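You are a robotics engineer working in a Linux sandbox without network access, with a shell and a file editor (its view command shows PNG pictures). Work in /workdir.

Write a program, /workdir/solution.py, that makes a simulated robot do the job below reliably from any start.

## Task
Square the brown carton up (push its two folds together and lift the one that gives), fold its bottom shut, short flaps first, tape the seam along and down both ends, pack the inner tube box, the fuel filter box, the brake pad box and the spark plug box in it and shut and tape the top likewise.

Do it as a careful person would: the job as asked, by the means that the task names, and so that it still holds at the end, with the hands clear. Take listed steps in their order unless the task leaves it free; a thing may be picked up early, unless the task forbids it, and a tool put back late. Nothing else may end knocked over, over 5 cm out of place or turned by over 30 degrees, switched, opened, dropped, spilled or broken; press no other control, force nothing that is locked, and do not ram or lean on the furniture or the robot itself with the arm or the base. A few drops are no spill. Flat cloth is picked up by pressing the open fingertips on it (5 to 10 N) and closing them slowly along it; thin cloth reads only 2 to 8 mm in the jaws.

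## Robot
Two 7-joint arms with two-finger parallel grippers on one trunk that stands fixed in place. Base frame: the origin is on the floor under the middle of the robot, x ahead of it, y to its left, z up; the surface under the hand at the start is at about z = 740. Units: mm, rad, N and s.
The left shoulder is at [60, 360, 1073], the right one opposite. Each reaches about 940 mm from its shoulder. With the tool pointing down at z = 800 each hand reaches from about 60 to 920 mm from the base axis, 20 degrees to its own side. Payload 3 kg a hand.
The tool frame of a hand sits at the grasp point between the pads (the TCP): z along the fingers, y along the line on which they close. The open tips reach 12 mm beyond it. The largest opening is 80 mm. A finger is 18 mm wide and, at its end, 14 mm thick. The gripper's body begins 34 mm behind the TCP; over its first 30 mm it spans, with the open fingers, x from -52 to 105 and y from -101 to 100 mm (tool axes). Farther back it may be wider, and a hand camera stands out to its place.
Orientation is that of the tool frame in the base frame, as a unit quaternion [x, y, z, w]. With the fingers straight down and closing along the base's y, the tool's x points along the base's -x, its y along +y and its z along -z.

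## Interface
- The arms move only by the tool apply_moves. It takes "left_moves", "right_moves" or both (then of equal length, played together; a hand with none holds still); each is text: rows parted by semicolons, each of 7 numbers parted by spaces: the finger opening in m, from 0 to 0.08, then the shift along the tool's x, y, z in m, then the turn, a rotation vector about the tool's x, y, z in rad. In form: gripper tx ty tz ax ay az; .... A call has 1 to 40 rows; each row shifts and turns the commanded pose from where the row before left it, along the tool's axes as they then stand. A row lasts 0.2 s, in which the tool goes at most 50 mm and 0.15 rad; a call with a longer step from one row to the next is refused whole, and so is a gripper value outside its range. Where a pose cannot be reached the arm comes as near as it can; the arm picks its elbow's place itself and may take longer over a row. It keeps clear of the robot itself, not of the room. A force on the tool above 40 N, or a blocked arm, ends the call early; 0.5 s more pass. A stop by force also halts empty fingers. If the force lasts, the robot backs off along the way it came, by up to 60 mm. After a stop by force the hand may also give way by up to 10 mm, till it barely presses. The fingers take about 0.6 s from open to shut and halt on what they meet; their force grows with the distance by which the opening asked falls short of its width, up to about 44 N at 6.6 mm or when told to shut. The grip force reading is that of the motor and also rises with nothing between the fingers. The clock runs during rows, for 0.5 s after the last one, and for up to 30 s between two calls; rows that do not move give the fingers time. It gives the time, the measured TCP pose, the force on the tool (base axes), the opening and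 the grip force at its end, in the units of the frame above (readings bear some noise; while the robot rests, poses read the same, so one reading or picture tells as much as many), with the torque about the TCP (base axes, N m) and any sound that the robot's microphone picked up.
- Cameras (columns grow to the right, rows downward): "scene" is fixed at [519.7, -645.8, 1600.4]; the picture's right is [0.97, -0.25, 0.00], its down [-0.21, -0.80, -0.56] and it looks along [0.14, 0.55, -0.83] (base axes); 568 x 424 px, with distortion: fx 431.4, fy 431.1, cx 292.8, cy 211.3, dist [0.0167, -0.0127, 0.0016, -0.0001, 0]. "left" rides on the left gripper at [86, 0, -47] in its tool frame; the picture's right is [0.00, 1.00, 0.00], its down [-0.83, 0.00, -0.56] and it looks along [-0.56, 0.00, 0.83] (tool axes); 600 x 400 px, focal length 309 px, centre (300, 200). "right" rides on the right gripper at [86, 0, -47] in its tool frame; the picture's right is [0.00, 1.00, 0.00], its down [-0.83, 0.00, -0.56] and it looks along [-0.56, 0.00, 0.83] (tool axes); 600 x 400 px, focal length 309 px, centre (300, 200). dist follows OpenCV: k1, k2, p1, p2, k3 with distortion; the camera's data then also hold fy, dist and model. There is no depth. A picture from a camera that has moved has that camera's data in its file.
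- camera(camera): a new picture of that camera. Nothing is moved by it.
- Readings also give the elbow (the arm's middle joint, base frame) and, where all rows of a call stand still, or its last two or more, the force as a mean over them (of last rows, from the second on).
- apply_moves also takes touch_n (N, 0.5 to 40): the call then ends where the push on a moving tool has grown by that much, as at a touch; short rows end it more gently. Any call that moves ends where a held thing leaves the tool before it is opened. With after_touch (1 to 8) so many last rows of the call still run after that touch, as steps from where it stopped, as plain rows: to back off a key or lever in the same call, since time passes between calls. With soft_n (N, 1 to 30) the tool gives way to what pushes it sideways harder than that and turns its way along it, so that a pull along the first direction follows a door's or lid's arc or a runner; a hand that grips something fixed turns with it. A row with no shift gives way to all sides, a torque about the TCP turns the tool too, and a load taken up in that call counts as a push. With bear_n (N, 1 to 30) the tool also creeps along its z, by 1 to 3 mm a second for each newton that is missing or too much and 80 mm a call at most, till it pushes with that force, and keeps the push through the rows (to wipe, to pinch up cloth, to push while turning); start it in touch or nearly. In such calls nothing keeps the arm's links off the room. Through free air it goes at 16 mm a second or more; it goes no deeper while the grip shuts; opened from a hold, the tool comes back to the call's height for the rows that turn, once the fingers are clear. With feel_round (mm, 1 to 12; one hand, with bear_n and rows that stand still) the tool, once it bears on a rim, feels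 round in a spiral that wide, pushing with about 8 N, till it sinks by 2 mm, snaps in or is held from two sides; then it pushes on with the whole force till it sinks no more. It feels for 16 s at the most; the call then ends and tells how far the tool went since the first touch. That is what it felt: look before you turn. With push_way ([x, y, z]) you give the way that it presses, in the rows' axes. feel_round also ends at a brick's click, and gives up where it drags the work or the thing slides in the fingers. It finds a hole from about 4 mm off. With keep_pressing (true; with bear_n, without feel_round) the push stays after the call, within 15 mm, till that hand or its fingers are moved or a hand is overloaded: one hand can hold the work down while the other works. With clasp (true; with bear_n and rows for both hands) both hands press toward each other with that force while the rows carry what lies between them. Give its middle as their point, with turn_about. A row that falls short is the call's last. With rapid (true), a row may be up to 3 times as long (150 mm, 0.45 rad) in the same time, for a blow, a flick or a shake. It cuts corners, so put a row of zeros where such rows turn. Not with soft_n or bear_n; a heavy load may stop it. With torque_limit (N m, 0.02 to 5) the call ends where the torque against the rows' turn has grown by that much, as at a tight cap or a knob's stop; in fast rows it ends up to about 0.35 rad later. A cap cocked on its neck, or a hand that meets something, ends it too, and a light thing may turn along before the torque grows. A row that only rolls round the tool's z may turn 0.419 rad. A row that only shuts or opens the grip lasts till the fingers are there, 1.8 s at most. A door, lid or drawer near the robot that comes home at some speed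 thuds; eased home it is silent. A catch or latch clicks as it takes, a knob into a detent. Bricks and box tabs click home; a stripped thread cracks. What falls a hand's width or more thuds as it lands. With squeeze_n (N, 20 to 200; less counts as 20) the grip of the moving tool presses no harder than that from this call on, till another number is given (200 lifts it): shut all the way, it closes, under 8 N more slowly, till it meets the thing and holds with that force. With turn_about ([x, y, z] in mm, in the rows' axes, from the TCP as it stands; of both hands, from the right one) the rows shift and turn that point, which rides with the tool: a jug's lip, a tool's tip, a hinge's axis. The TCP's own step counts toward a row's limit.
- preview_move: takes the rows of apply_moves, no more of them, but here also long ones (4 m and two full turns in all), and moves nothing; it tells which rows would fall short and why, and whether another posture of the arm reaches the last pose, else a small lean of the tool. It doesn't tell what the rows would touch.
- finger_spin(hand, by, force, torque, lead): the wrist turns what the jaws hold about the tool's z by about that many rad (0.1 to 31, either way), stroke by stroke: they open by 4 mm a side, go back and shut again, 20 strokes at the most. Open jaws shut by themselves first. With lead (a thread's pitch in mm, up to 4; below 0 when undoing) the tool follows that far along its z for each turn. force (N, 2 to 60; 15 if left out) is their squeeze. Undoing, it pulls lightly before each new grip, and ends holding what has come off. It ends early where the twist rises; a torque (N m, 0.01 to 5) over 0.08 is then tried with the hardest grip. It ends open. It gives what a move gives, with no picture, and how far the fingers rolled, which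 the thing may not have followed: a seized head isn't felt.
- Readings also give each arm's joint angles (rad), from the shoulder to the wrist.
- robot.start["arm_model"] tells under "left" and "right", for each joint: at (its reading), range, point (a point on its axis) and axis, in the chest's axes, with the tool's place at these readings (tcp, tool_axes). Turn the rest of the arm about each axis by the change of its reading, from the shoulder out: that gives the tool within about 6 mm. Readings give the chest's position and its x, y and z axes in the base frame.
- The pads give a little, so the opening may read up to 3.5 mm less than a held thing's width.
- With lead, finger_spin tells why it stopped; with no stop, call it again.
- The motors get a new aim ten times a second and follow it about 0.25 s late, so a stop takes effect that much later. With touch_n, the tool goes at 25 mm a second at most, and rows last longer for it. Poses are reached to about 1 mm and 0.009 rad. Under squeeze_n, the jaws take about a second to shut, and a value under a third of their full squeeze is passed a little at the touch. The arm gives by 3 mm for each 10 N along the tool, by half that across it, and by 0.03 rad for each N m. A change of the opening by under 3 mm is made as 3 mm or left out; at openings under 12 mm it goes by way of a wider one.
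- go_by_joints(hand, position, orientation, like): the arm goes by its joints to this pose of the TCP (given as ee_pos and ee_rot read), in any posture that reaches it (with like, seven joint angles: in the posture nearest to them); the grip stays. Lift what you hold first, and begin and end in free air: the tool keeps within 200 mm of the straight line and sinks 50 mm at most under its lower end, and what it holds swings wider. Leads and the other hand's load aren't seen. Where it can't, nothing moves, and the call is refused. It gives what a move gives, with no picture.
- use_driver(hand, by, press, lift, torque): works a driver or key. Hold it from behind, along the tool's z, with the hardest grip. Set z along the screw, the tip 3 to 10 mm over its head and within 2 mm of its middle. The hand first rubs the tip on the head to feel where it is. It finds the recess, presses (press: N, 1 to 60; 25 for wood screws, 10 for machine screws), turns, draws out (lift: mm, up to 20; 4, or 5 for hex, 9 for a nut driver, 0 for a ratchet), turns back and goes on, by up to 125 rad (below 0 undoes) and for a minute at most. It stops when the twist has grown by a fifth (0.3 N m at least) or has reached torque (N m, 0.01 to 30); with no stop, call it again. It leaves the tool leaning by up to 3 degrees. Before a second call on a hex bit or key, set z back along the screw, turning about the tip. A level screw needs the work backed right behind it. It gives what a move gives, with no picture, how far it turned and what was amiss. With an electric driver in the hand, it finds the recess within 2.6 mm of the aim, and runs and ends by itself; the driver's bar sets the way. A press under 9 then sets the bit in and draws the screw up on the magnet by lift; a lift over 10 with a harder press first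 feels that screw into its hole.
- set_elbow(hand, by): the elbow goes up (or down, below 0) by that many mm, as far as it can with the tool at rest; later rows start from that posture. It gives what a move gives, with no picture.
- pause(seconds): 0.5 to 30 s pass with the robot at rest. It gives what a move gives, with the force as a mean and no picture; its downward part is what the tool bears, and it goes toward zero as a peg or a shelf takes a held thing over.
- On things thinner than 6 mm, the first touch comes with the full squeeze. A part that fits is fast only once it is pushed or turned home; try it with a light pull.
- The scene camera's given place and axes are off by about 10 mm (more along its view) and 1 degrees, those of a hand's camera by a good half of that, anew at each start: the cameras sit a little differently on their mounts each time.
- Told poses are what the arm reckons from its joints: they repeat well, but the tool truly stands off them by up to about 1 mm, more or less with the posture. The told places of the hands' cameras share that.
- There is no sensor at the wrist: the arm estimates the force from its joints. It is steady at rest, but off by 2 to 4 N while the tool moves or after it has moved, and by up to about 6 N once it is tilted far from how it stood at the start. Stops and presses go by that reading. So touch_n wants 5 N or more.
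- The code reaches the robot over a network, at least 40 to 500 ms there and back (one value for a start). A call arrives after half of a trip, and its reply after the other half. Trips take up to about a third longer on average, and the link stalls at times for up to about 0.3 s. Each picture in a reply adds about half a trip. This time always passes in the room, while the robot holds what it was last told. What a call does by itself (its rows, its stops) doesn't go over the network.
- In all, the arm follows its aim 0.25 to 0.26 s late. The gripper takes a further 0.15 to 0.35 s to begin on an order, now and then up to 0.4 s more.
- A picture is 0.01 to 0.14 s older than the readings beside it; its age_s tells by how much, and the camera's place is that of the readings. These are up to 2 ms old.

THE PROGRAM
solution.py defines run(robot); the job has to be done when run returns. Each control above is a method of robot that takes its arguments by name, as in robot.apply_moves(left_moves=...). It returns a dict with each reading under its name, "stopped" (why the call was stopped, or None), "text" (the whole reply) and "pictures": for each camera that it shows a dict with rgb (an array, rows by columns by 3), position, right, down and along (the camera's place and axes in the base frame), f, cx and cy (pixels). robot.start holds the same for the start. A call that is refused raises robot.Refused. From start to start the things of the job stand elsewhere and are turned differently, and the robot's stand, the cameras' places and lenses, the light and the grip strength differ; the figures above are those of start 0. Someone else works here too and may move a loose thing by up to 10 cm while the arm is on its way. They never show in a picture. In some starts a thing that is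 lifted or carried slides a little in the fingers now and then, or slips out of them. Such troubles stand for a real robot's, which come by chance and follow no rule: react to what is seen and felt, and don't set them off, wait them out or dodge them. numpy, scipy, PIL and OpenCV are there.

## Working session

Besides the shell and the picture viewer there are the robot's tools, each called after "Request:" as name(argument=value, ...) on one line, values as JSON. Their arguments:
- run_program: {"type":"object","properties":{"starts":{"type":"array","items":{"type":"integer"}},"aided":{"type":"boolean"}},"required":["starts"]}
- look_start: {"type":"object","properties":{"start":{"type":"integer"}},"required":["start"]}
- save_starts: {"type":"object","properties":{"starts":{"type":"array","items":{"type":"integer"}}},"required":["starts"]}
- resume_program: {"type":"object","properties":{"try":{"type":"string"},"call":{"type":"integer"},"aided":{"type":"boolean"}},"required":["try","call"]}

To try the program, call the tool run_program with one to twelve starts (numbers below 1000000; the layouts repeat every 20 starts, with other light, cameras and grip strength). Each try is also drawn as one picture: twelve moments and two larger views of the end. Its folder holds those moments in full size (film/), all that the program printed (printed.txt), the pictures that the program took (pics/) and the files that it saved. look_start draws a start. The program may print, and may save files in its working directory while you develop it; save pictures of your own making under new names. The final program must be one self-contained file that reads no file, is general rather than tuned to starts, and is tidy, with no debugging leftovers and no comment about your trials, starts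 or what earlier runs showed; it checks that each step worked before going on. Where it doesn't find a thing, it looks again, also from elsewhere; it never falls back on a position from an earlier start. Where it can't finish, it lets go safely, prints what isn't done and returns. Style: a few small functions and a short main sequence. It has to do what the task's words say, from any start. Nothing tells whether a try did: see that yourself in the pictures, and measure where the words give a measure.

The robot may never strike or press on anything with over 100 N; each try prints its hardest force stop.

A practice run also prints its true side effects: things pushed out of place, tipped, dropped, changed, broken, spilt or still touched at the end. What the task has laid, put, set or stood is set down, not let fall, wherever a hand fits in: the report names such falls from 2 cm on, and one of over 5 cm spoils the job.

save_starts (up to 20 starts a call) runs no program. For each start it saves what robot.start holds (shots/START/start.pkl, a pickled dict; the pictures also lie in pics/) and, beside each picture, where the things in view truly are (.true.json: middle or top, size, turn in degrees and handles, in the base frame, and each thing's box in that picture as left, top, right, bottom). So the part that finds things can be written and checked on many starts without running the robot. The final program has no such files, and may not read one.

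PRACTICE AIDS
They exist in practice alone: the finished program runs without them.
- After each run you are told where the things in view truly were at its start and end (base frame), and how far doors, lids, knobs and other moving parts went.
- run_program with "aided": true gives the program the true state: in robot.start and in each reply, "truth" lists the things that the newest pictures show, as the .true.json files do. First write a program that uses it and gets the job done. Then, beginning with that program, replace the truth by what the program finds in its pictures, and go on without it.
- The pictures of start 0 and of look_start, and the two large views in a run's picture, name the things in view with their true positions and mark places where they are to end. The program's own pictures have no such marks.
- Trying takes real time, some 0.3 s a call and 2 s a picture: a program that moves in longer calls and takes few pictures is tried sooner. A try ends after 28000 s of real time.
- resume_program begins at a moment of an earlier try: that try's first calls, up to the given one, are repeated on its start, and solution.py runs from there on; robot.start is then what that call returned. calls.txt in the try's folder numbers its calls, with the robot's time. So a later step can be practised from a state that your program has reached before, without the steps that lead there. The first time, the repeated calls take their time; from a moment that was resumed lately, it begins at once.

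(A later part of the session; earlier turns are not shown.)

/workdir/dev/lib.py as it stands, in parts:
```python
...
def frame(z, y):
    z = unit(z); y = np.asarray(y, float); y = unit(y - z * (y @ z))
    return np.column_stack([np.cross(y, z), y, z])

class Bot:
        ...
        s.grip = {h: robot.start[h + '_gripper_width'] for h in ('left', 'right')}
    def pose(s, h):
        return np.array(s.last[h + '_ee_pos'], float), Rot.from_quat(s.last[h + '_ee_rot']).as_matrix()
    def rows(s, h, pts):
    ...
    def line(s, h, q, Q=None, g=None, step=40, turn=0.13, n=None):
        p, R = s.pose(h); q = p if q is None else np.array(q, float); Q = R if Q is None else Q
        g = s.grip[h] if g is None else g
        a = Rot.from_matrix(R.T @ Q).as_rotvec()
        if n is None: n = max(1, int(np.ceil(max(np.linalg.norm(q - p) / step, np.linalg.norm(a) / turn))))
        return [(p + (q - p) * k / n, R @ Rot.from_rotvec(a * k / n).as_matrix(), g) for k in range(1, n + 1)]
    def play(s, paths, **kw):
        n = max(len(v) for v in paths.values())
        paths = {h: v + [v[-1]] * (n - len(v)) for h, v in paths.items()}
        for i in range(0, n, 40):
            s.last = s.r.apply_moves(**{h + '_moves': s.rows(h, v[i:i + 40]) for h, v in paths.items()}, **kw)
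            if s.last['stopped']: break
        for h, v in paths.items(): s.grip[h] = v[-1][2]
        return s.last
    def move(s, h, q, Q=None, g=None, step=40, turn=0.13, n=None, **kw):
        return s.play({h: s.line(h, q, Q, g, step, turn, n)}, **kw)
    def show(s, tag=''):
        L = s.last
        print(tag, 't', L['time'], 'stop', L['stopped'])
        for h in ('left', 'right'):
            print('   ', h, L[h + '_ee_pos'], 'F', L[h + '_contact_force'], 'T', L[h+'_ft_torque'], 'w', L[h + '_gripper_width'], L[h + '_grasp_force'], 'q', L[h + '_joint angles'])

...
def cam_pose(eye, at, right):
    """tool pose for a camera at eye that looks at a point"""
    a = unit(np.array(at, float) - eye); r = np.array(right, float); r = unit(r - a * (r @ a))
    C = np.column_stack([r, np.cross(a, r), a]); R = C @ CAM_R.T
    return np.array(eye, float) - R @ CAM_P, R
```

View /workdir/v/a.png

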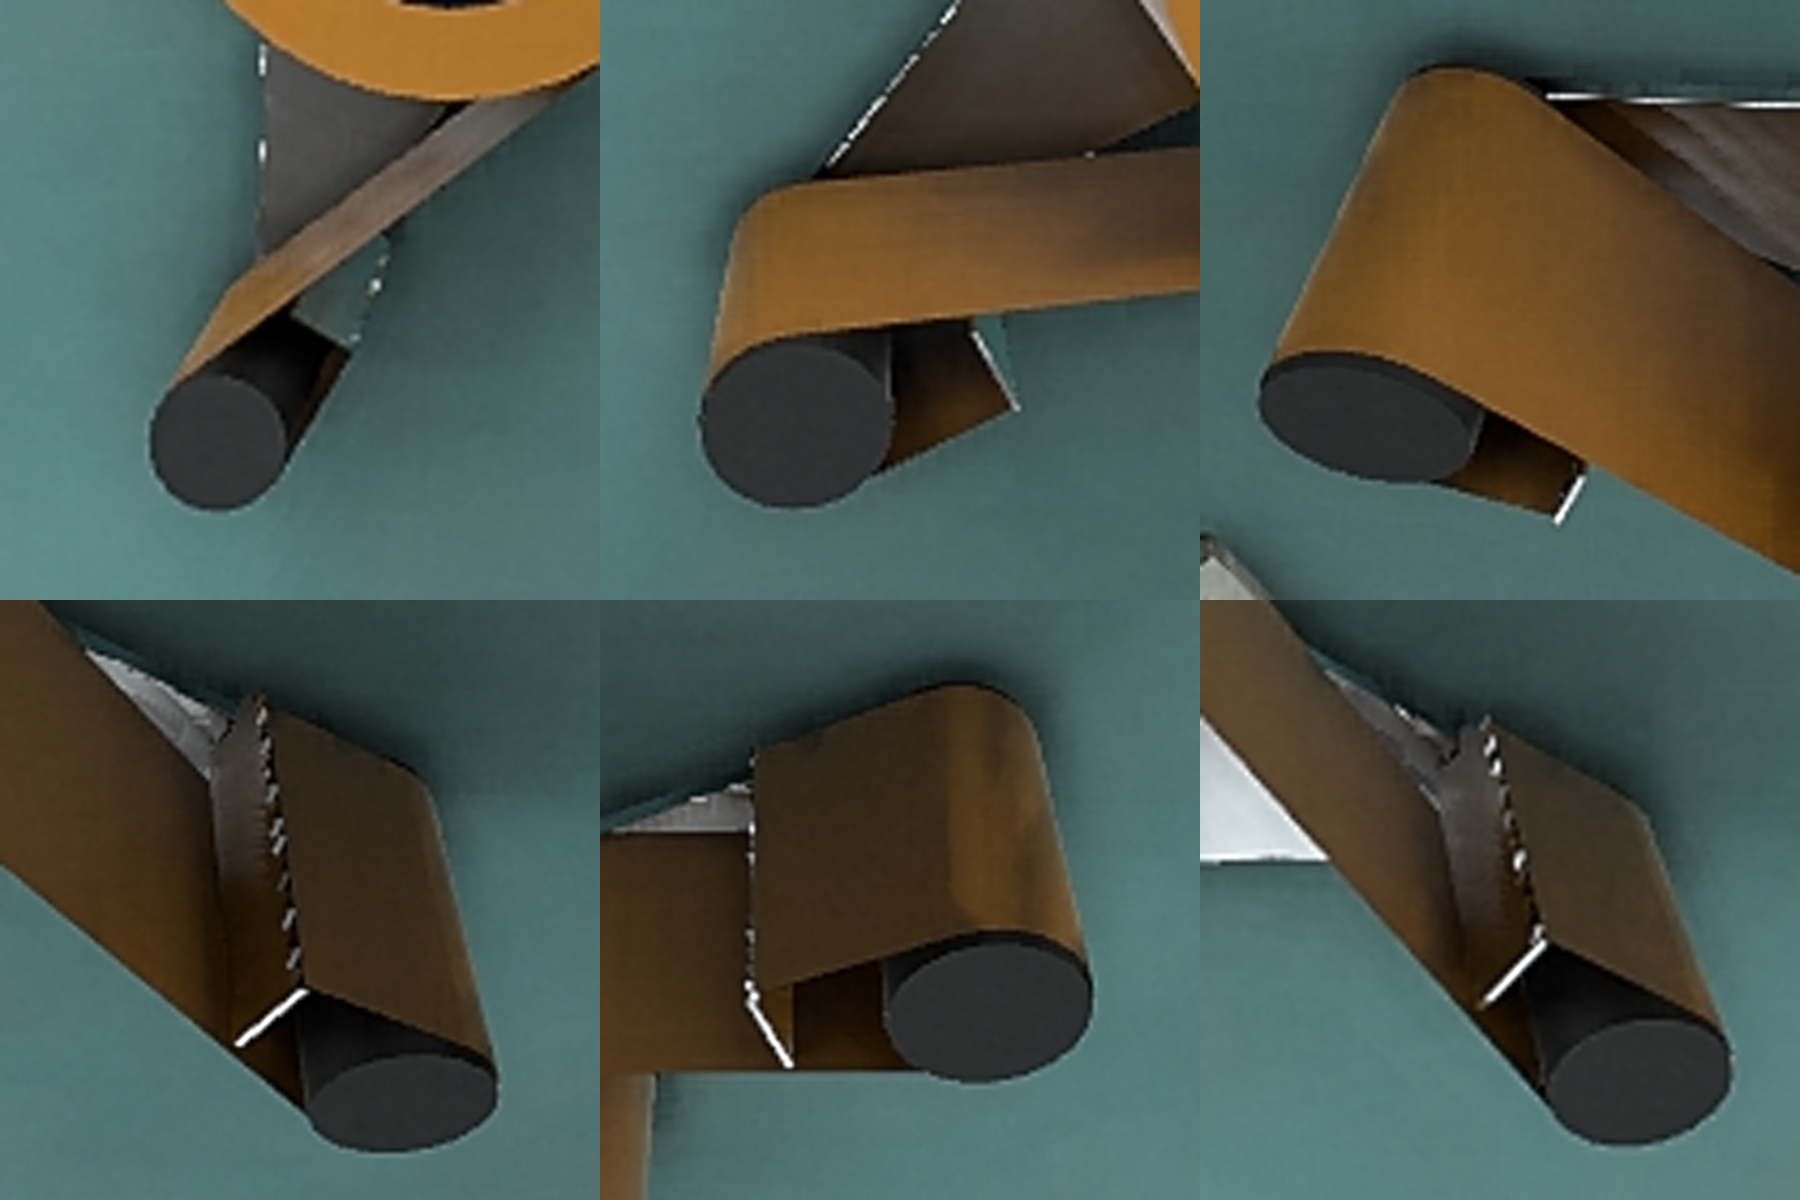

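```bash
cd /workdir; cat > dev/vis.py <<'E'
import json, cv2, numpy as np
def load(f):
    c=json.load(open(f.replace('.png','.json'))); c={k:(np.array(v) if isinstance(v,list) else v) for k,v in c.items()}
    c['bgr']=cv2.imread(f); c['rgb']=c['bgr'][:,:,::-1].copy(); return c
def proj(c,P):
    d=np.asarray(P,float)-c['position']; z=d@c['along']; x=d@c['right']/z; y=d@c['down']/z
    if 'dist' in c:
        k1,k2,p1,p2,k3=c['dist']; r2=x*x+y*y; k=1+k1*r2+k2*r2*r2+k3*r2**3
        x,y=x*k+2*p1*x*y+p2*(r2+2*x*x), y*k+p1*(r2+2*y*y)+2*p2*x*y
    return np.stack([c['cx']+c['f']*x,c['cy']+c.get('fy',c['f'])*y],-1)
def ortho(c,o,ex,ey,xr,yr,s=3,grid=10):
    xs=np.arange(xr[0],xr[1],1/s); ys=np.arange(yr[1],yr[0],-1/s)
    P=np.array(o,float)+xs[None,:,None]*np.array(ex,float)+ys[:,None,None]*np.array(ey,float)
    uv=proj(c,P).astype(np.float32)
    im=cv2.remap(c['bgr'],uv[...,0]-0.5,uv[...,1]-0.5,cv2.INTER_CUBIC)
    if grid:
        ov=im.copy()
        for x in range(int(np.ceil(xr[0]/grid)*grid),int(xr[1]),grid):
            u=int((x-xr[0])*s); cv2.line(ov,(u,0),(u,im.shape[0]),(255,255,255) if x%(grid*5) else (0,255,255),1)
        for y in range(int(np.ceil(yr[0]/grid)*grid),int(yr[1]),grid):
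            v=int((yr[1]-y)*s); cv2.line(ov,(0,v),(im.shape[1],v),(255,255,255) if y%(grid*5) else (0,255,255),1)
        im=cv2.addWeighted(im,0.75,ov,0.25,0)
        for x in range(int(np.ceil(xr[0]/grid)*grid),int(xr[1]),grid):
            if x%(grid*5)==0: cv2.putText(im,str(x),(int((x-xr[0])*s),12),0,0.45,(0,255,255),1)
        for y in range(int(np.ceil(yr[0]/grid)*grid),int(yr[1]),grid):
            if y%(grid*5)==0: cv2.putText(im,str(y),(0,int((yr[1]-y)*s)),0,0.45,(0,255,255),1)
    return im
E
python3 - <<'E'
import sys; sys.path.insert(0,'/workdir/dev')
from vis import *
P='/workdir/runs/003_start0/pics/'
a=np.radians(10); ex=[np.cos(a),np.sin(a),0]; ey=[-np.sin(a),np.cos(a),0]
A=ortho(load(P+'002_right.png'),[644,-586,796],ex,ey,(-170,170),(-75,75),s=4)
B=ortho(load(P+'011_right.png'),[644,-586,796],ex,ey,(-170,170),(-75,75),s=4)
C=ortho(load('/workdir/runs/002_start0/pics/014_right.png'),[644,-586,784],ex,ey,(-170,170),(-75,25),s=4)
cv2.imwrite('/workdir/v/a.png',np.vstack([A,B,C]))
E
```

```text
(no output)
```

View /workdir/v/a.png

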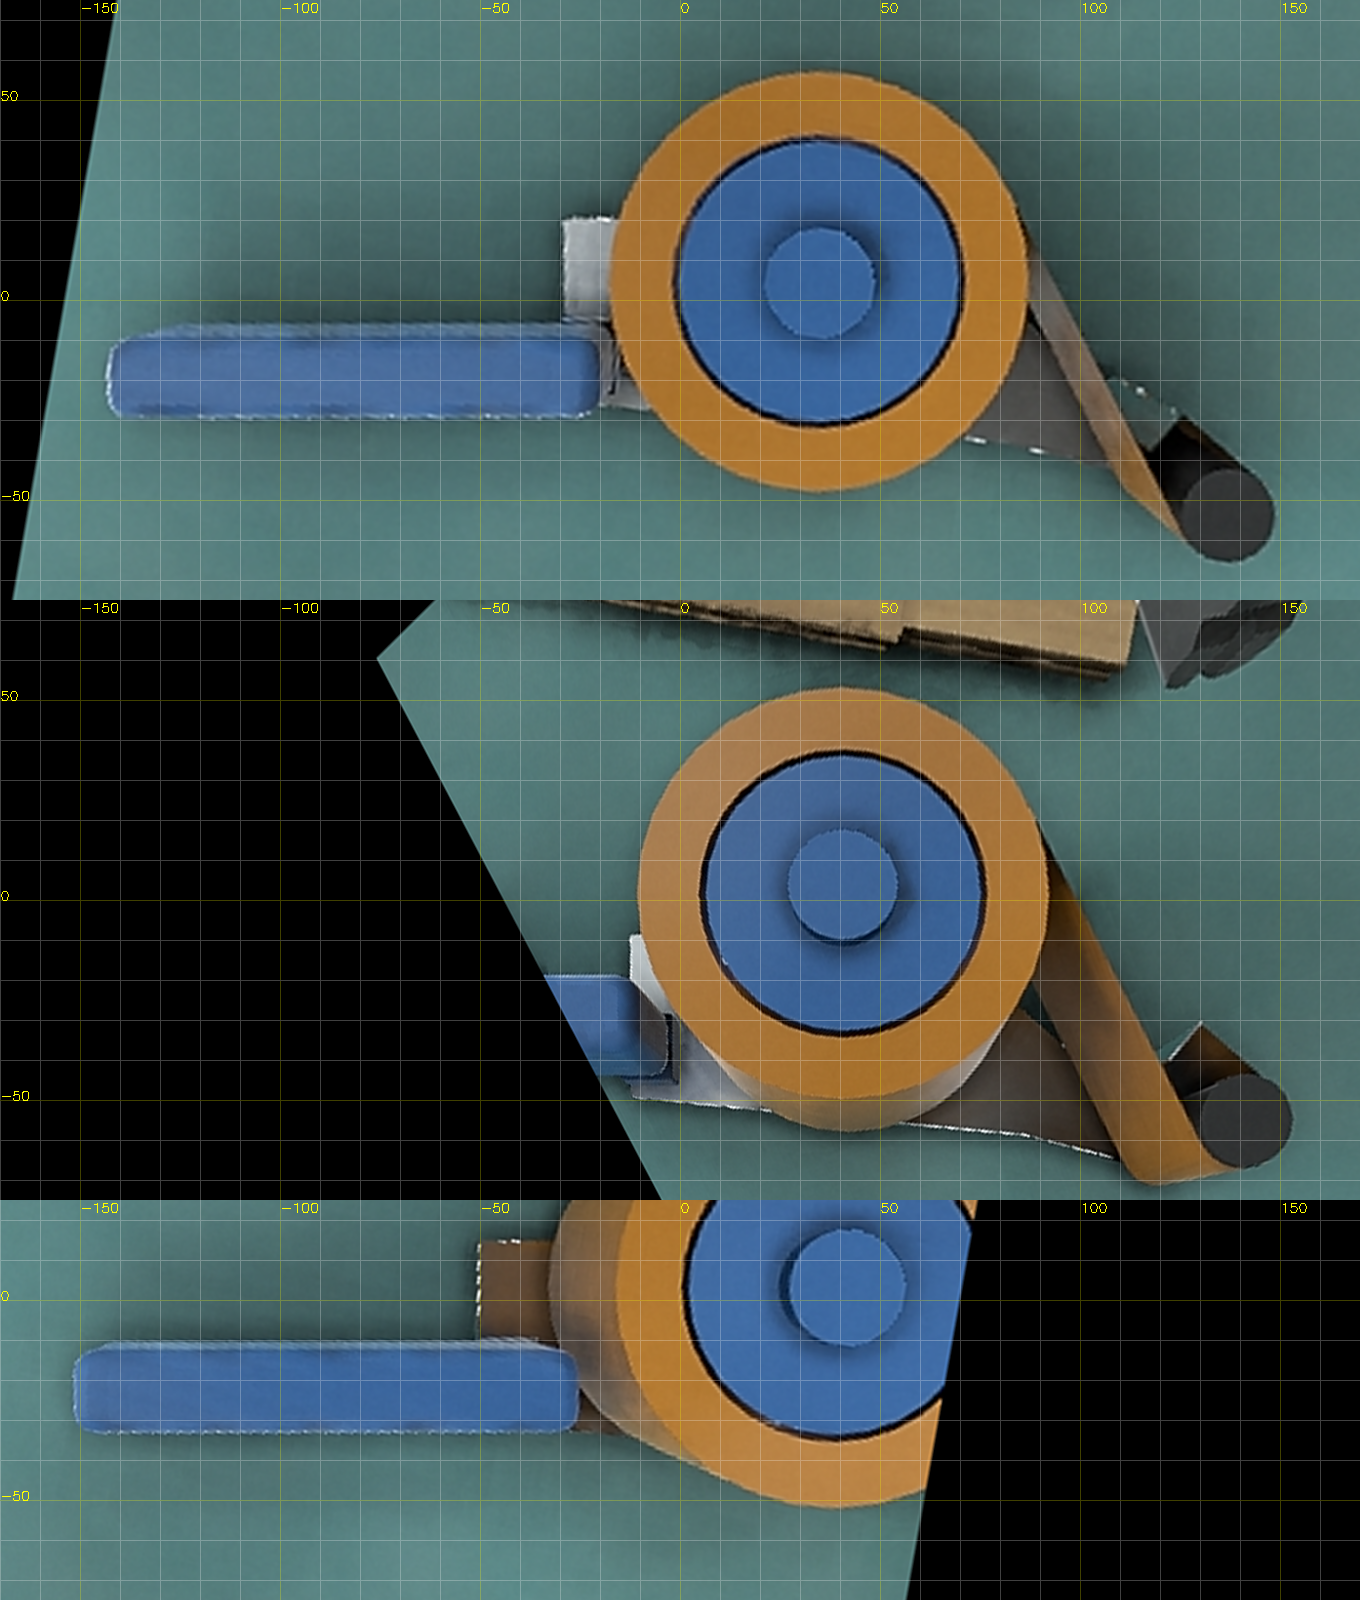

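```bash
cd /workdir; cat > dev/e1.py <<'E'
def run(robot):
    b = Bot(robot)
    P = np.array([550., 150, 1050])
    b.move('left', P, frame([0,0,-1],[0,1,0]))
    p, R = cam_pose([550,-200,1080], P+[0,0,50], [1,0,0])
    b.move('right', p, R); b.show()
    robot.camera(camera='right')
    b.move('left', P, frame([0,0,-1],[1,0,0])); b.show()
    robot.camera(camera='right')
    b.move('left', P, g=0, n=5); b.show()
    robot.camera(camera='right')
    robot.camera(camera='left')
    b.move('left', P, frame([0,-1,0],[1,0,0])); b.show()
    robot.camera(camera='right')
    b.move('left', P+[0,-150,0], frame([0,0,-1],[1,0,0])); b.show()
    robot.camera(camera='right')
    b.move('left', P+[0,-150,0], g=40, n=4); b.show()
    robot.camera(camera='right')
E
cat dev/lib.py dev/e1.py > solution.py
```

```text
(no output)
```

Request:
run_program(starts=[0])

```text
start 0: the program ran to its end; ended at 22 s after 14 calls; force stops 0; side effects: none; picture: runs/004_start0/film.png
truly, at the start (base frame, mm): brown carton middle [620.0, -205.0, 742.0], turned -90.0 degrees; inner tube box middle [756.0, -29.0, 762.0], turned 101.0 degrees; brown carton inside top [570.0, -205.0, 818.0], turned -90.0 degrees; fuel filter box middle [791.0, 84.0, 760.0], turned -21.0 degrees; brake pad box middle [574.0, 94.0, 751.0], turned 46.0 degrees; spark plug box middle [586.0, -43.0, 753.0], turned 57.0 degrees; brown carton front bottom flap middle [526.0, -205.0, 742.0], turned to 0.0 degrees (shut 90.0, open 0.0); brown carton left bottom flap middle [530.0, -175.0, 748.0], turned to 0.0 degrees (shut 90.0, open 0.0); brown carton back bottom flap middle [526.0, -355.0, 751.0], turned to 0.0 degrees (shut 90.0, open 0.0); brown carton right bottom flap middle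 [530.0, -385.0, 744.0], turned to -0.0 degrees (shut 90.0, open 0.0); brown carton left wall middle [620.0, -175.0, 748.0], turned to 2.0 degrees (shut 90.0, open 0.0); brown carton back wall middle [620.0, -355.0, 751.0], turned to 178.0 degrees (shut 90.0, open 0.0); brown carton right wall middle [620.0, -385.0, 744.0], turned to 2.0 degrees (shut 90.0, open 0.0); brown carton left top flap middle [710.0, -175.0, 748.0], turned to 0.0 degrees (shut 90.0, open 0.0); brown carton front top flap middle [714.0, -205.0, 742.0], turned to 0.0 degrees (shut 90.0, open 0.0); brown carton back top flap middle [714.0, -355.0, 751.0], turned to 0.0 degrees (shut 90.0, open 0.0)
truly, at the end (base frame, mm): brown carton middle [620.0, -205.0, 742.0], turned -90.0 degrees; inner tube box middle [756.0, -29.0, 762.0], turned 101.0 degrees; fuel filter box middle [791.0, 84.0, 760.0], turned -21.0 degrees; brake pad box middle [574.0, 94.0, 751.0], turned 46.0 degrees; spark plug box middle [586.0, -43.0, 753.0], turned 57.0 degrees; brown carton left bottom flap middle [530.0, -175.0, 748.0], turned to 0.0 degrees (shut 90.0, open 0.0); brown carton left wall middle [620.0, -175.0, 748.0], turned to 2.0 degrees (shut 90.0, open 0.0); brown carton front bottom flap middle [526.0, -205.0, 742.0], turned to 0.0 degrees (shut 90.0, open 0.0); brown carton left top flap middle [710.0, -175.0, 748.0], turned to 0.0 degrees (shut 90.0, open 0.0); brown carton front top flap middle [714.0, -205.0, 742.0], turned to 0.0 degrees (shut 90.0, open 0.0); brown carton back bottom flap middle [526.0, -355.0, 751.0], turned to 0.0 degrees (shut 90.0, open 0.0); brown carton back wall middle [620.0, -355.0, 751.0], turned to 178.0 degrees (shut 90.0, open 0.0); brown carton right bottom flap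 middle [530.0, -385.0, 744.0], turned to -0.0 degrees (shut 90.0, open 0.0); brown carton right wall middle [620.0, -385.0, 744.0], turned to 2.0 degrees (shut 90.0, open 0.0); brown carton back top flap middle [714.0, -355.0, 751.0], turned to 0.0 degrees (shut 90.0, open 0.0); brown carton right top flap middle [710.0, -385.0, 744.0], turned to -0.0 degrees (shut 90.0, open 0.0)
truly, parts that move: brown carton front bottom flap turns from 90 (shut) to 0 (open) degrees: 0 at the start, 0 to 0 on the way, 0 at the end; brown carton left bottom flap turns from 90 (shut) to 0 (open) degrees: 0 at the start, 0 to 0 on the way, 0 at the end; brown carton back bottom flap turns from 90 (shut) to 0 (open) degrees: 0 at the start, 0 to 0 on the way, 0 at the end; brown carton right bottom flap turns from 90 (shut) to 0 (open) degrees: -0 at the start, -0 to -0 on the way, -0 at the end; brown carton left wall turns from 90 (shut) to 0 (open) degrees: 2 at the start, 2 to 2 on the way, 2 at the end; brown carton back wall turns from 90 (shut) to 0 (open) degrees: 178 at the start, 178 to 178 on the way, 178 at the end; brown carton right wall turns from 90 (shut) to 0 (open) degrees: 2 at the start, 2 to 2 on the way, 2 at the end; brown carton left top flap turns from 90 (shut) to 0 (open) degrees: 0 at the start, 0 to 0 on the way, 0 at the end
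 t 5.8 stop None
    left [549.7, 150.4, 1049.7] F [-0.8, 0.7, -0.7] T [-0.21, -0.04, 0.07] w 79.9 0.0 q [0.321, -0.023, 0.082, 2.152, 0.003, 1.011, 0.401]
    right [550.3, -110.6, 1040.4] F [-4.3, -1.5, -1.4] T [-0.28, 0.3, -0.36] w 79.9 0.0 q [-0.089, 0.546, 0.175, 2.215, 1.855, 2.068, 0.431]
 t 9.4 stop None
    left [549.6, 150.3, 1049.9] F [-0.9, 0.5, -0.7] T [0.01, -0.11, 0.08] w 79.9 0.0 q [0.33, -0.021, 0.075, 2.15, 0.002, 1.016, -1.169]
    right [550.2, -110.8, 1040.5] F [-3.8, -1.1, -1.2] T [-0.25, 0.29, -0.43] w 79.9 0.0 q [-0.089, 0.546, 0.175, 2.215, 1.855, 2.068, 0.431]
 t 12.2 stop None
    left [550.3, 150.0, 1050.1] F [-1.0, 0.8, -1.1] T [-0.04, -0.12, -0.17] w 0.0 33.9 q [0.33, -0.019, 0.075, 2.147, 0.002, 1.016, -1.164]
    right [550.2, -110.7, 1040.5] F [-3.9, -0.9, -1.2] T [-0.25, 0.31, -0.44] w 79.9 0.1 q [-0.089, 0.546, 0.175, 2.215, 1.855, 2.068, 0.431]
 t 16.2 stop None
    left [550.3, 149.8, 1049.7] F [1.9, 2.5, 1.9] T [0.19, -0.19, -0.26] w 0.0 33.8 q [0.157, 0.173, -0.155, 2.307, 1.59, 1.593, -2.48]
    right [550.2, -110.7, 1040.5] F [-4.3, -0.2, -1.9] T [-0.21, 0.29, -0.38] w 79.9 0.2 q [-0.089, 0.546, 0.175, 2.217, 1.855, 2.068, 0.431]
 t 19.8 stop None
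    left [550.7, 0.0, 1050.9] F [-0.4, 0.5, -0.7] T [0.1, 0.04, -0.06] w 0.0 33.9 q [0.552, 0.199, 0.089, 1.864, -0.023, 1.079, -0.918]
    right [550.0, -110.5, 1040.6] F [-3.9, -0.7, -1.2] T [-0.24, 0.37, -0.39] w 79.9 0.1 q [-0.089, 0.546, 0.176, 2.217, 1.855, 2.068, 0.431]
 t 22.0 stop None
    left [549.2, 0.1, 1049.6] F [-0.3, 0.0, 0.2] T [0.09, 0.03, -0.07] w 40.1 0.1 q [0.55, 0.197, 0.089, 1.871, -0.019, 1.073, -0.92]
    right [550.1, -110.7, 1040.6] F [-4.6, 0.0, -0.6] T [-0.32, 0.39, -0.49] w 79.9 0.1 q [-0.089, 0.546, 0.176, 2.217, 1.855, 2.068, 0.431]
```

```bash
cd /workdir; R=$(ls -d runs/* | tail -1); cat $R/printed.txt | cut -c1-200; ls $R/pics
```

```text
 t 5.8 stop None
    left [549.7, 150.4, 1049.7] F [-0.8, 0.7, -0.7] T [-0.21, -0.04, 0.07] w 79.9 0.0 q [0.321, -0.023, 0.082, 2.152, 0.003, 1.011, 0.401]
    right [550.3, -110.6, 1040.4] F [-4.3, -1.5, -1.4] T [-0.28, 0.3, -0.36] w 79.9 0.0 q [-0.089, 0.546, 0.175, 2.215, 1.855, 2.068, 0.431]
 t 9.4 stop None
    left [549.6, 150.3, 1049.9] F [-0.9, 0.5, -0.7] T [0.01, -0.11, 0.08] w 79.9 0.0 q [0.33, -0.021, 0.075, 2.15, 0.002, 1.016, -1.169]
    right [550.2, -110.8, 1040.5] F [-3.8, -1.1, -1.2] T [-0.25, 0.29, -0.43] w 79.9 0.0 q [-0.089, 0.546, 0.175, 2.215, 1.855, 2.068, 0.431]
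 t 12.2 stop None
    left [550.3, 150.0, 1050.1] F [-1.0, 0.8, -1.1] T [-0.04, -0.12, -0.17] w 0.0 33.9 q [0.33, -0.019, 0.075, 2.147, 0.002, 1.016, -1.164]
    right [550.2, -110.7, 1040.5] F [-3.9, -0.9, -1.2] T [-0.25, 0.31, -0.44] w 79.9 0.1 q [-0.089, 0.546, 0.175, 2.215, 1.855, 2.068, 0.431]
 t 16.2 stop None
    left [550.3, 149.8, 1049.7] F [1.9, 2.5, 1.9] T [0.19, -0.19, -0.26] w 0.0 33.8 q [0.157, 0.173, -0.155, 2.307, 1.59, 1.593, -2.48]
    right [550.2, -110.7, 1040.5] F [-4.3, -0.2, -1.9] T [-0.21, 0.29, -0.38] w 79.9 0.2 q [-0.089, 0.546, 0.175, 2.217, 1.855, 2.068, 0.431]
 t 19.8 stop None
    left [550.7, 0.0, 1050.9] F [-0.4, 0.5, -0.7] T [0.1, 0.04, -0.06] w 0.0 33.9 q [0.552, 0.199, 0.089, 1.864, -0.023, 1.079, -0.918]
    right [550.0, -110.5, 1040.6] F [-3.9, -0.7, -1.2] T [-0.24, 0.37, -0.39] w 79.9 0.1 q [-0.089, 0.546, 0.176, 2.217, 1.855, 2.068, 0.431]
 t 22.0 stop None
    left [549.2, 0.1, 1049.6] F [-0.3, 0.0, 0.2] T [0.09, 0.03, -0.07] w 40.1 0.1 q [0.55, 0.197, 0.089, 1.871, -0.019, 1.073, -0.92]
    right [550.1, -110.7, 1040.6] F [-4.6, 0.0, -0.6] T [-0.32, 0.39, -0.49] w 79.9 0.1 q [-0.089, 0.546, 0.176, 2.217, 1.855, 2.068, 0.431]
000_left.json
000_left.png
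000_right.json
000_right.png
000_scene.json
000_scene.png
004_right.json
004_right.png
006_right.json
006_right.png
009_right.json
009_right.png
010_left.json
010_left.png
012_right.json
012_right.png
015_right.json
015_right.png
017_right.json
017_right.png
```

```bash
cd /workdir; python3 - <<'E'
import sys; sys.path.insert(0,'/workdir/dev')
from vis import *
P='/workdir/runs/004_start0/pics/'
A=ortho(load(P+'004_right.png'),[549.7,150.4,1049.7],[1,0,0],[0,0,1],(-130,130),(-30,200),s=2.3)
B=ortho(load(P+'006_right.png'),[549.6,150.3,1049.9],[1,0,0],[0,0,1],(-130,130),(-30,200),s=2.3)
C=ortho(load(P+'009_right.png'),[550.3,150,1050.1],[1,0,0],[0,0,1],(-130,130),(-30,200),s=2.3)
D=ortho(load(P+'012_right.png'),[550.3,200,1049.7],[1,0,0],[0,0,1],(-130,130),(-115,115),s=2.3)
E=ortho(load(P+'015_right.png'),[550.7,0,1050.9],[1,0,0],[0,0,1],(-130,130),(-30,200),s=2.3)
F=ortho(load(P+'017_right.png'),[549.2,0,1049.6],[1,0,0],[0,0,1],(-130,130),(-30,200),s=2.3)
h=min(x.shape[0] for x in (A,B,C,D,E,F))
cv2.imwrite('/workdir/v/a.png',np.vstack([np.hstack([A[:h],B[:h],C[:h]]),np.hstack([D[:h],E[:h],F[:h]])]))
E
```

```text
(no output)
```

View /workdir/v/a.png

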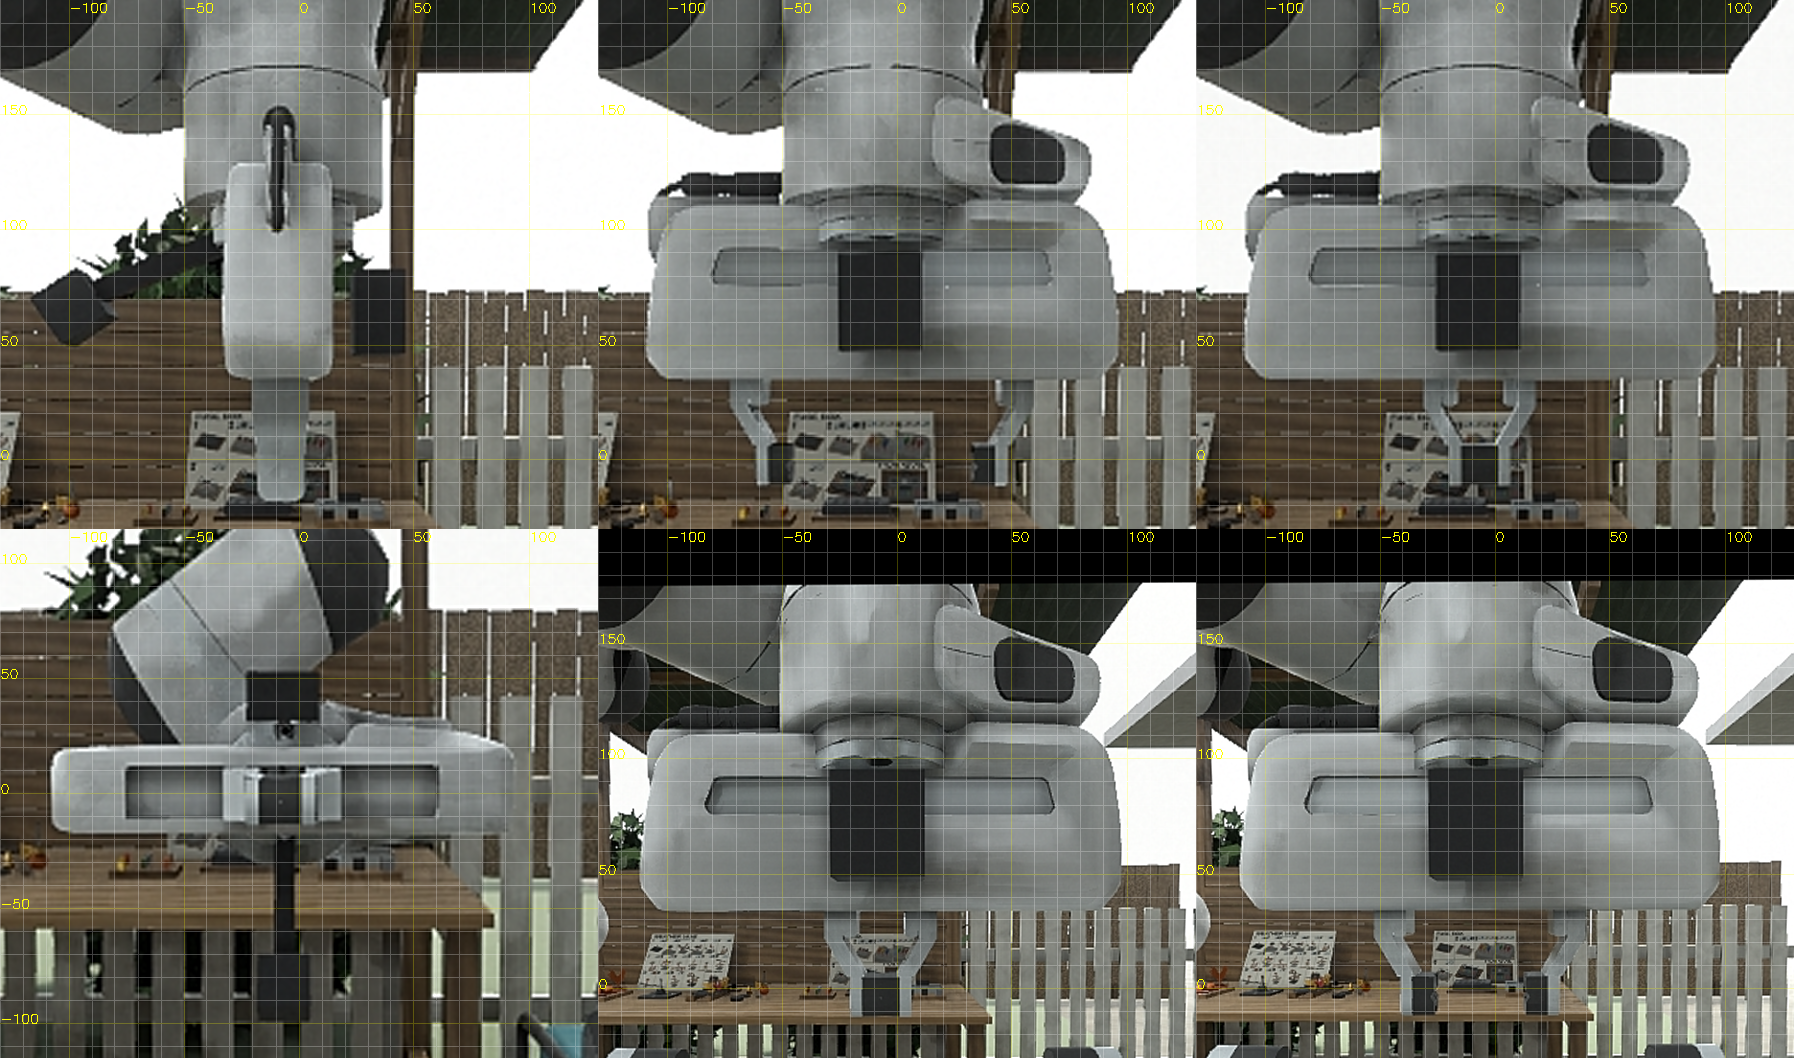

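```bash
cd /workdir; cat >> dev/lib.py <<'E'

def truth(r):
    return {t['name'].replace('brown carton ', ''): t for t in r.get('truth', [])}
def state(b, tag='', cam=None):
    r = b.r.camera(camera=cam) if cam else b.last
    T = truth(r); L = b.last
    s = ' '.join('%s=%g' % (''.join(w[0] for w in n.split()), t['now']) for n, t in sorted(T.items()) if 'now' in t)
    c = T.get('brown carton')
    print('%s t=%.1f %s | %s | %s' % (tag, L['time'], L['stopped'] or '', s, (c['centre'], c['yaw'], c['tilt']) if c else ''))
    print('     L', L['left_ee_pos'], L['left_contact_force'], L['left_gripper_width'], ' R', L['right_ee_pos'], L['right_contact_force'], L['right_gripper_width'])
    return T
def both(b, lp, rp, lR=None, rR=None, lg=None, rg=None, step=40, n=None, **kw):
    n = n or max(len(b.line('left', lp, lR, lg, step)), len(b.line('right', rp, rR, rg, step)))
    return b.play({'left': b.line('left', lp, lR, lg, n=n), 'right': b.line('right', rp, rR, rg, n=n)}, **kw)
DOWN = np.array([0, 0, -1.])
E
cat > dev/e1.py <<'E'
def run(robot):
    b = Bot(robot)
    RL = frame(DOWN, [1,0,0]); RR = frame(DOWN, [-1,0,0])
    both(b, [655,-85,900], [620,-478,900], RL, RR, 0, 40)
    state(b, 'above', 'scene')
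    both(b, [655,-87,754], [620,-476,754])
    state(b, 'down')
    print(b.last['pictures'].keys())
    for y in (-470,-467,-464,-461,-458,-455,-450):
        both(b, [655,-90,754], [620,y,754], n=2)
        state(b, 'push %d'%y)
    state(b, 'pushed', 'scene')
    robot.camera(camera='right')
E
cat dev/lib.py dev/e1.py > solution.py; cat > last.sh <<'E'
#!/bin/bash
R=$(ls -d /workdir/runs/* | tail -1); echo $R; cut -c1-${W:-260} $R/printed.txt
E
chmod +x last.sh
```

```text
(no output)
```

Request:
run_program(starts=[0], aided=true)

```text
start 0: the program ran to its end; ended at 14 s after 12 calls; force stops 1, the hardest at 43 N; side effects: pc carton is still touched; pc carton right is still touched; pc carton back is still touched; pc carton left is still touched; picture: runs/005_start0/film.png
truly, at the start (base frame, mm): brown carton middle [620.0, -205.0, 742.0], turned -90.0 degrees; inner tube box middle [756.0, -29.0, 762.0], turned 101.0 degrees; brown carton inside top [570.0, -205.0, 818.0], turned -90.0 degrees; fuel filter box middle [791.0, 84.0, 760.0], turned -21.0 degrees; brake pad box middle [574.0, 94.0, 751.0], turned 46.0 degrees; spark plug box middle [586.0, -43.0, 753.0], turned 57.0 degrees; brown carton front bottom flap middle [526.0, -205.0, 742.0], turned to 0.0 degrees (shut 90.0, open 0.0); brown carton left bottom flap middle [530.0, -175.0, 748.0], turned to 0.0 degrees (shut 90.0, open 0.0); brown carton back bottom flap middle [526.0, -355.0, 751.0], turned to 0.0 degrees (shut 90.0, open 0.0); brown carton right bottom flap middle [530.0, -385.0, 744.0], turned to -0.0 degrees (shut 90.0, open 0.0); brown carton left wall middle [620.0, -175.0, 748.0], turned to 2.0 degrees (shut 90.0, open 0.0); brown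 carton back wall middle [620.0, -355.0, 751.0], turned to 178.0 degrees (shut 90.0, open 0.0); brown carton right wall middle [620.0, -385.0, 744.0], turned to 2.0 degrees (shut 90.0, open 0.0); brown carton left top flap middle [710.0, -175.0, 748.0], turned to 0.0 degrees (shut 90.0, open 0.0); brown carton front top flap middle [714.0, -205.0, 742.0], turned to 0.0 degrees (shut 90.0, open 0.0); brown carton back top flap middle [714.0, -355.0, 751.0], turned to 0.0 degrees (shut 90.0, open 0.0)
truly, at the end (base frame, mm): brown carton middle [622.0, -196.0, 742.0], turned -91.0 degrees; inner tube box middle [756.0, -29.0, 762.0], turned 101.0 degrees; brown carton inside top [572.0, -196.0, 818.0], turned -91.0 degrees; fuel filter box middle [791.0, 84.0, 760.0], turned -21.0 degrees; brake pad box middle [574.0, 94.0, 751.0], turned 46.0 degrees; spark plug box middle [586.0, -43.0, 753.0], turned 57.0 degrees; brown carton right wall middle [620.0, -376.0, 744.0], turned to 2.0 degrees (shut 90.0, open 0.0); brown carton left wall middle [622.0, -166.0, 748.0], turned to 2.0 degrees (shut 90.0, open 0.0); brown carton left top flap middle [712.0, -167.0, 748.0], turned to 0.0 degrees (shut 90.0, open 0.0); brown carton back wall middle [620.0, -346.0, 751.0], turned to 178.0 degrees (shut 90.0, open 0.0); brown carton right top flap middle [710.0, -377.0, 744.0], turned to -0.0 degrees (shut 90.0, open 0.0); brown carton right bottom flap middle [530.0, -375.0, 744.0], turned to -0.0 degrees (shut 90.0, open 0.0); brown carton front top flap middle [715.0, -197.0, 742.0], turned to 0.0 degrees (shut 90.0, open 0.0); blue tape gun middle [644.0, -586.0, 769.0], turned 10.0 degrees; brown carton back top flap middle [714.0, -347.0, 751.0], turned to 0.0 degrees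 (shut 90.0, open 0.0); brown carton back bottom flap middle [526.0, -345.0, 751.0], turned to 0.0 degrees (shut 90.0, open 0.0)
truly, parts that move: brown carton front bottom flap turns from 90 (shut) to 0 (open) degrees: 0 at the start, 0 to 0 on the way, 0 at the end; brown carton left bottom flap turns from 90 (shut) to 0 (open) degrees: 0 at the start, 0 to 0 on the way, 0 at the end; brown carton back bottom flap turns from 90 (shut) to 0 (open) degrees: 0 at the start, 0 to 0 on the way, 0 at the end; brown carton right bottom flap turns from 90 (shut) to 0 (open) degrees: -0 at the start, -0 to -0 on the way, -0 at the end; brown carton left wall turns from 90 (shut) to 0 (open) degrees: 2 at the start, 2 to 2 on the way, 2 at the end; brown carton back wall turns from 90 (shut) to 0 (open) degrees: 178 at the start, 178 to 178 on the way, 178 at the end; brown carton right wall turns from 90 (shut) to 0 (open) degrees: 2 at the start, 2 to 2 on the way, 2 at the end; brown carton left top flap turns from 90 (shut) to 0 (open) degrees: 0 at the start, 0 to 0 on the way, 0 at the end
above t=3.5  | bbf=0 btf=0 bw=178 fbf=0 ftf=0 lbf=0 ltf=0 lw=2 rbf=-0 | ([620.0, -205.0, 742.0], -90.0, 0)
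     L [654.4, -85.2, 899.8] [-0.5, 0.5, 0.3] 0.0  R [619.9, -478.2, 899.0] [0.8, 1.0, 0.5] 40.1
down t=5.4  | bbf=0 btf=0 bw=178 fbf=0 ftf=0 lbf=0 ltf=0 lw=2 rbf=-0 | ([620.0, -205.0, 742.0], -90.0, 0)
     L [656.5, -86.2, 754.6] [-1.1, 0.4, -0.7] 0.0  R [620.4, -476.0, 754.3] [1.2, -1.8, 0.8] 40.1
dict_keys([])
push -470 t=6.5  | bbf=0 btf=0 bw=178 fbf=0 ftf=0 lbf=0 ltf=0 lw=2 rbf=-0 | ([620.0, -205.0, 742.0], -90.0, 0)
     L [654.6, -90.5, 754.1] [0.4, 1.7, -0.7] 0.0  R [620.0, -469.7, 754.6] [0.8, -1.1, 0.5] 40.1
push -467 t=7.6  | bbf=0 btf=0 bw=178 fbf=-0 ftf=0 lbf=0 ltf=0 lw=2 rbf=-0 | ([620.0, -203.0, 742.0], -90.0, 0)
     L [655.3, -89.4, 753.8] [-0.2, 0.6, -0.5] 0.0  R [619.7, -467.1, 753.6] [1.1, -2.2, 1.4] 40.1
push -464 t=8.7  | bbf=0 btf=0 bw=178 fbf=0 ftf=0 lbf=0 ltf=0 lw=2 rbf=-0 | ([620.0, -202.0, 742.0], -90.0, 0)
     L [655.7, -88.6, 753.8] [-0.4, 3.8, -0.5] 0.0  R [620.1, -465.8, 754.4] [-0.4, -5.5, 1.3] 40.1
push -461 t=9.8  | bbf=0 btf=0 bw=178 fbf=0 ftf=0 lbf=0 ltf=0 lw=2 rbf=-0 | ([621.0, -200.0, 742.0], -90.0, 0)
     L [656.1, -86.8, 753.8] [0.5, 9.8, -1.0] 0.0  R [619.8, -463.9, 754.5] [0.0, -12.2, 1.1] 39.8
push -458 t=10.9  | bbf=0 btf=0 bw=178 fbf=0 ftf=0 lbf=0 ltf=0 lw=2 rbf=-0 | ([621.0, -199.0, 742.0], -90.0, 0)
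     L [657.0, -85.9, 753.7] [1.0, 17.9, 0.3] 0.0  R [619.3, -462.5, 754.6] [-0.3, -21.7, 1.8] 39.8
push -455 t=12.0  | bbf=0 btf=0 bw=178 fbf=0 ftf=0 lbf=0 ltf=0 lw=2 rbf=-0 | ([621.0, -197.0, 742.0], -90.0, 0)
     L [656.8, -84.6, 754.0] [2.4, 27.9, 0.6] 0.0  R [619.5, -461.0, 754.5] [-2.2, -32.8, 4.8] 39.8
push -450 t=13.1 stopped in row 2 (right hand): the force on the tool passed its limit at 43 N (the readings are from after the stop); the commanded pose is now the measured one | bbf=0 btf=0 bw=178 fbf=0 ftf=0 lbf=0 ltf=0 lw=2 rbf=-0 | ([622.0, -196.0, 742.0], -91.0, 0)
     L [657.5, -83.0, 754.1] [0.1, 1.6, -0.5] 0.0  R [619.3, -459.9, 754.7] [0.1, -4.0, 1.0] 40.1
pushed t=13.1 stopped in row 2 (right hand): the force on the tool passed its limit at 43 N (the readings are from after the stop); the commanded pose is now the measured one | bbf=0 btf=0 bw=178 fbf=0 ftf=0 lbf=0 ltf=0 lw=2 | ([622.0, -196.0, 742.0], -91.0, 0)
     L [657.5, -83.0, 754.1] [0.1, 1.6, -0.5] 0.0  R [619.3, -459.9, 754.7] [0.1, -4.0, 1.0] 40.1
```

```bash
cd /workdir; python3 - <<'E'
s=open('dev/lib.py').read()
s=s.replace("""    def pose(s, h):
        return np.array""","""        s.cmd = {h: s.meas(h) for h in ('left', 'right')}
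    def pose(s, h): return s.cmd[h]
    def force(s, h): return np.array(s.last[h + '_contact_force'])
    def meas(s, h):
        return np.array""")
s=s.replace("""            if s.last['stopped']: break
""","""            for h, v in paths.items(): s.cmd[h] = v[i:i + 40][-1][:2]
            if s.last['stopped'] or 'bear_n' in kw or 'soft_n' in kw:
                for h in paths: s.cmd[h] = s.meas(h)
            if s.last['stopped']: break
""")
s=s.replace("L['stopped'] or ''","(L['stopped'] or '')[:110]")
open('dev/lib.py','w').write(s)
E
cat > dev/e1.py <<'E'
def run(robot):
    b = Bot(robot)
    RL = frame(DOWN, [1,0,0]); RR = frame(DOWN, [-1,0,0])
    both(b, [655,-85,900], [620,-478,900], RL, RR, 0, 40)
    state(b, 'above', 'scene')
    both(b, [655,-87,754], [620,-476,754])
    both(b, [655,-92,754], [620,-465,754], n=3)
    state(b, 'push')
    for a in (3,6,10,15,20,30,40,50,60):
        t = np.radians(a)
        b.move('right', [620, -315-150*np.cos(t)-0.03*a, 754+150*np.sin(t)], step=10)
        state(b, 'lift %d'%a)
    state(b, 'pushed', 'scene')
    robot.camera(camera='right')
    for a in (55,50,40,30,20,10):
        t = np.radians(a)
        b.move('right', [620, -315-150*np.cos(t)-0.03*a-15, 754+150*np.sin(t)], step=10)
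        state(b, 'back %d'%a)
E
cat dev/lib.py dev/e1.py > solution.py
```

```text
(no output)
```

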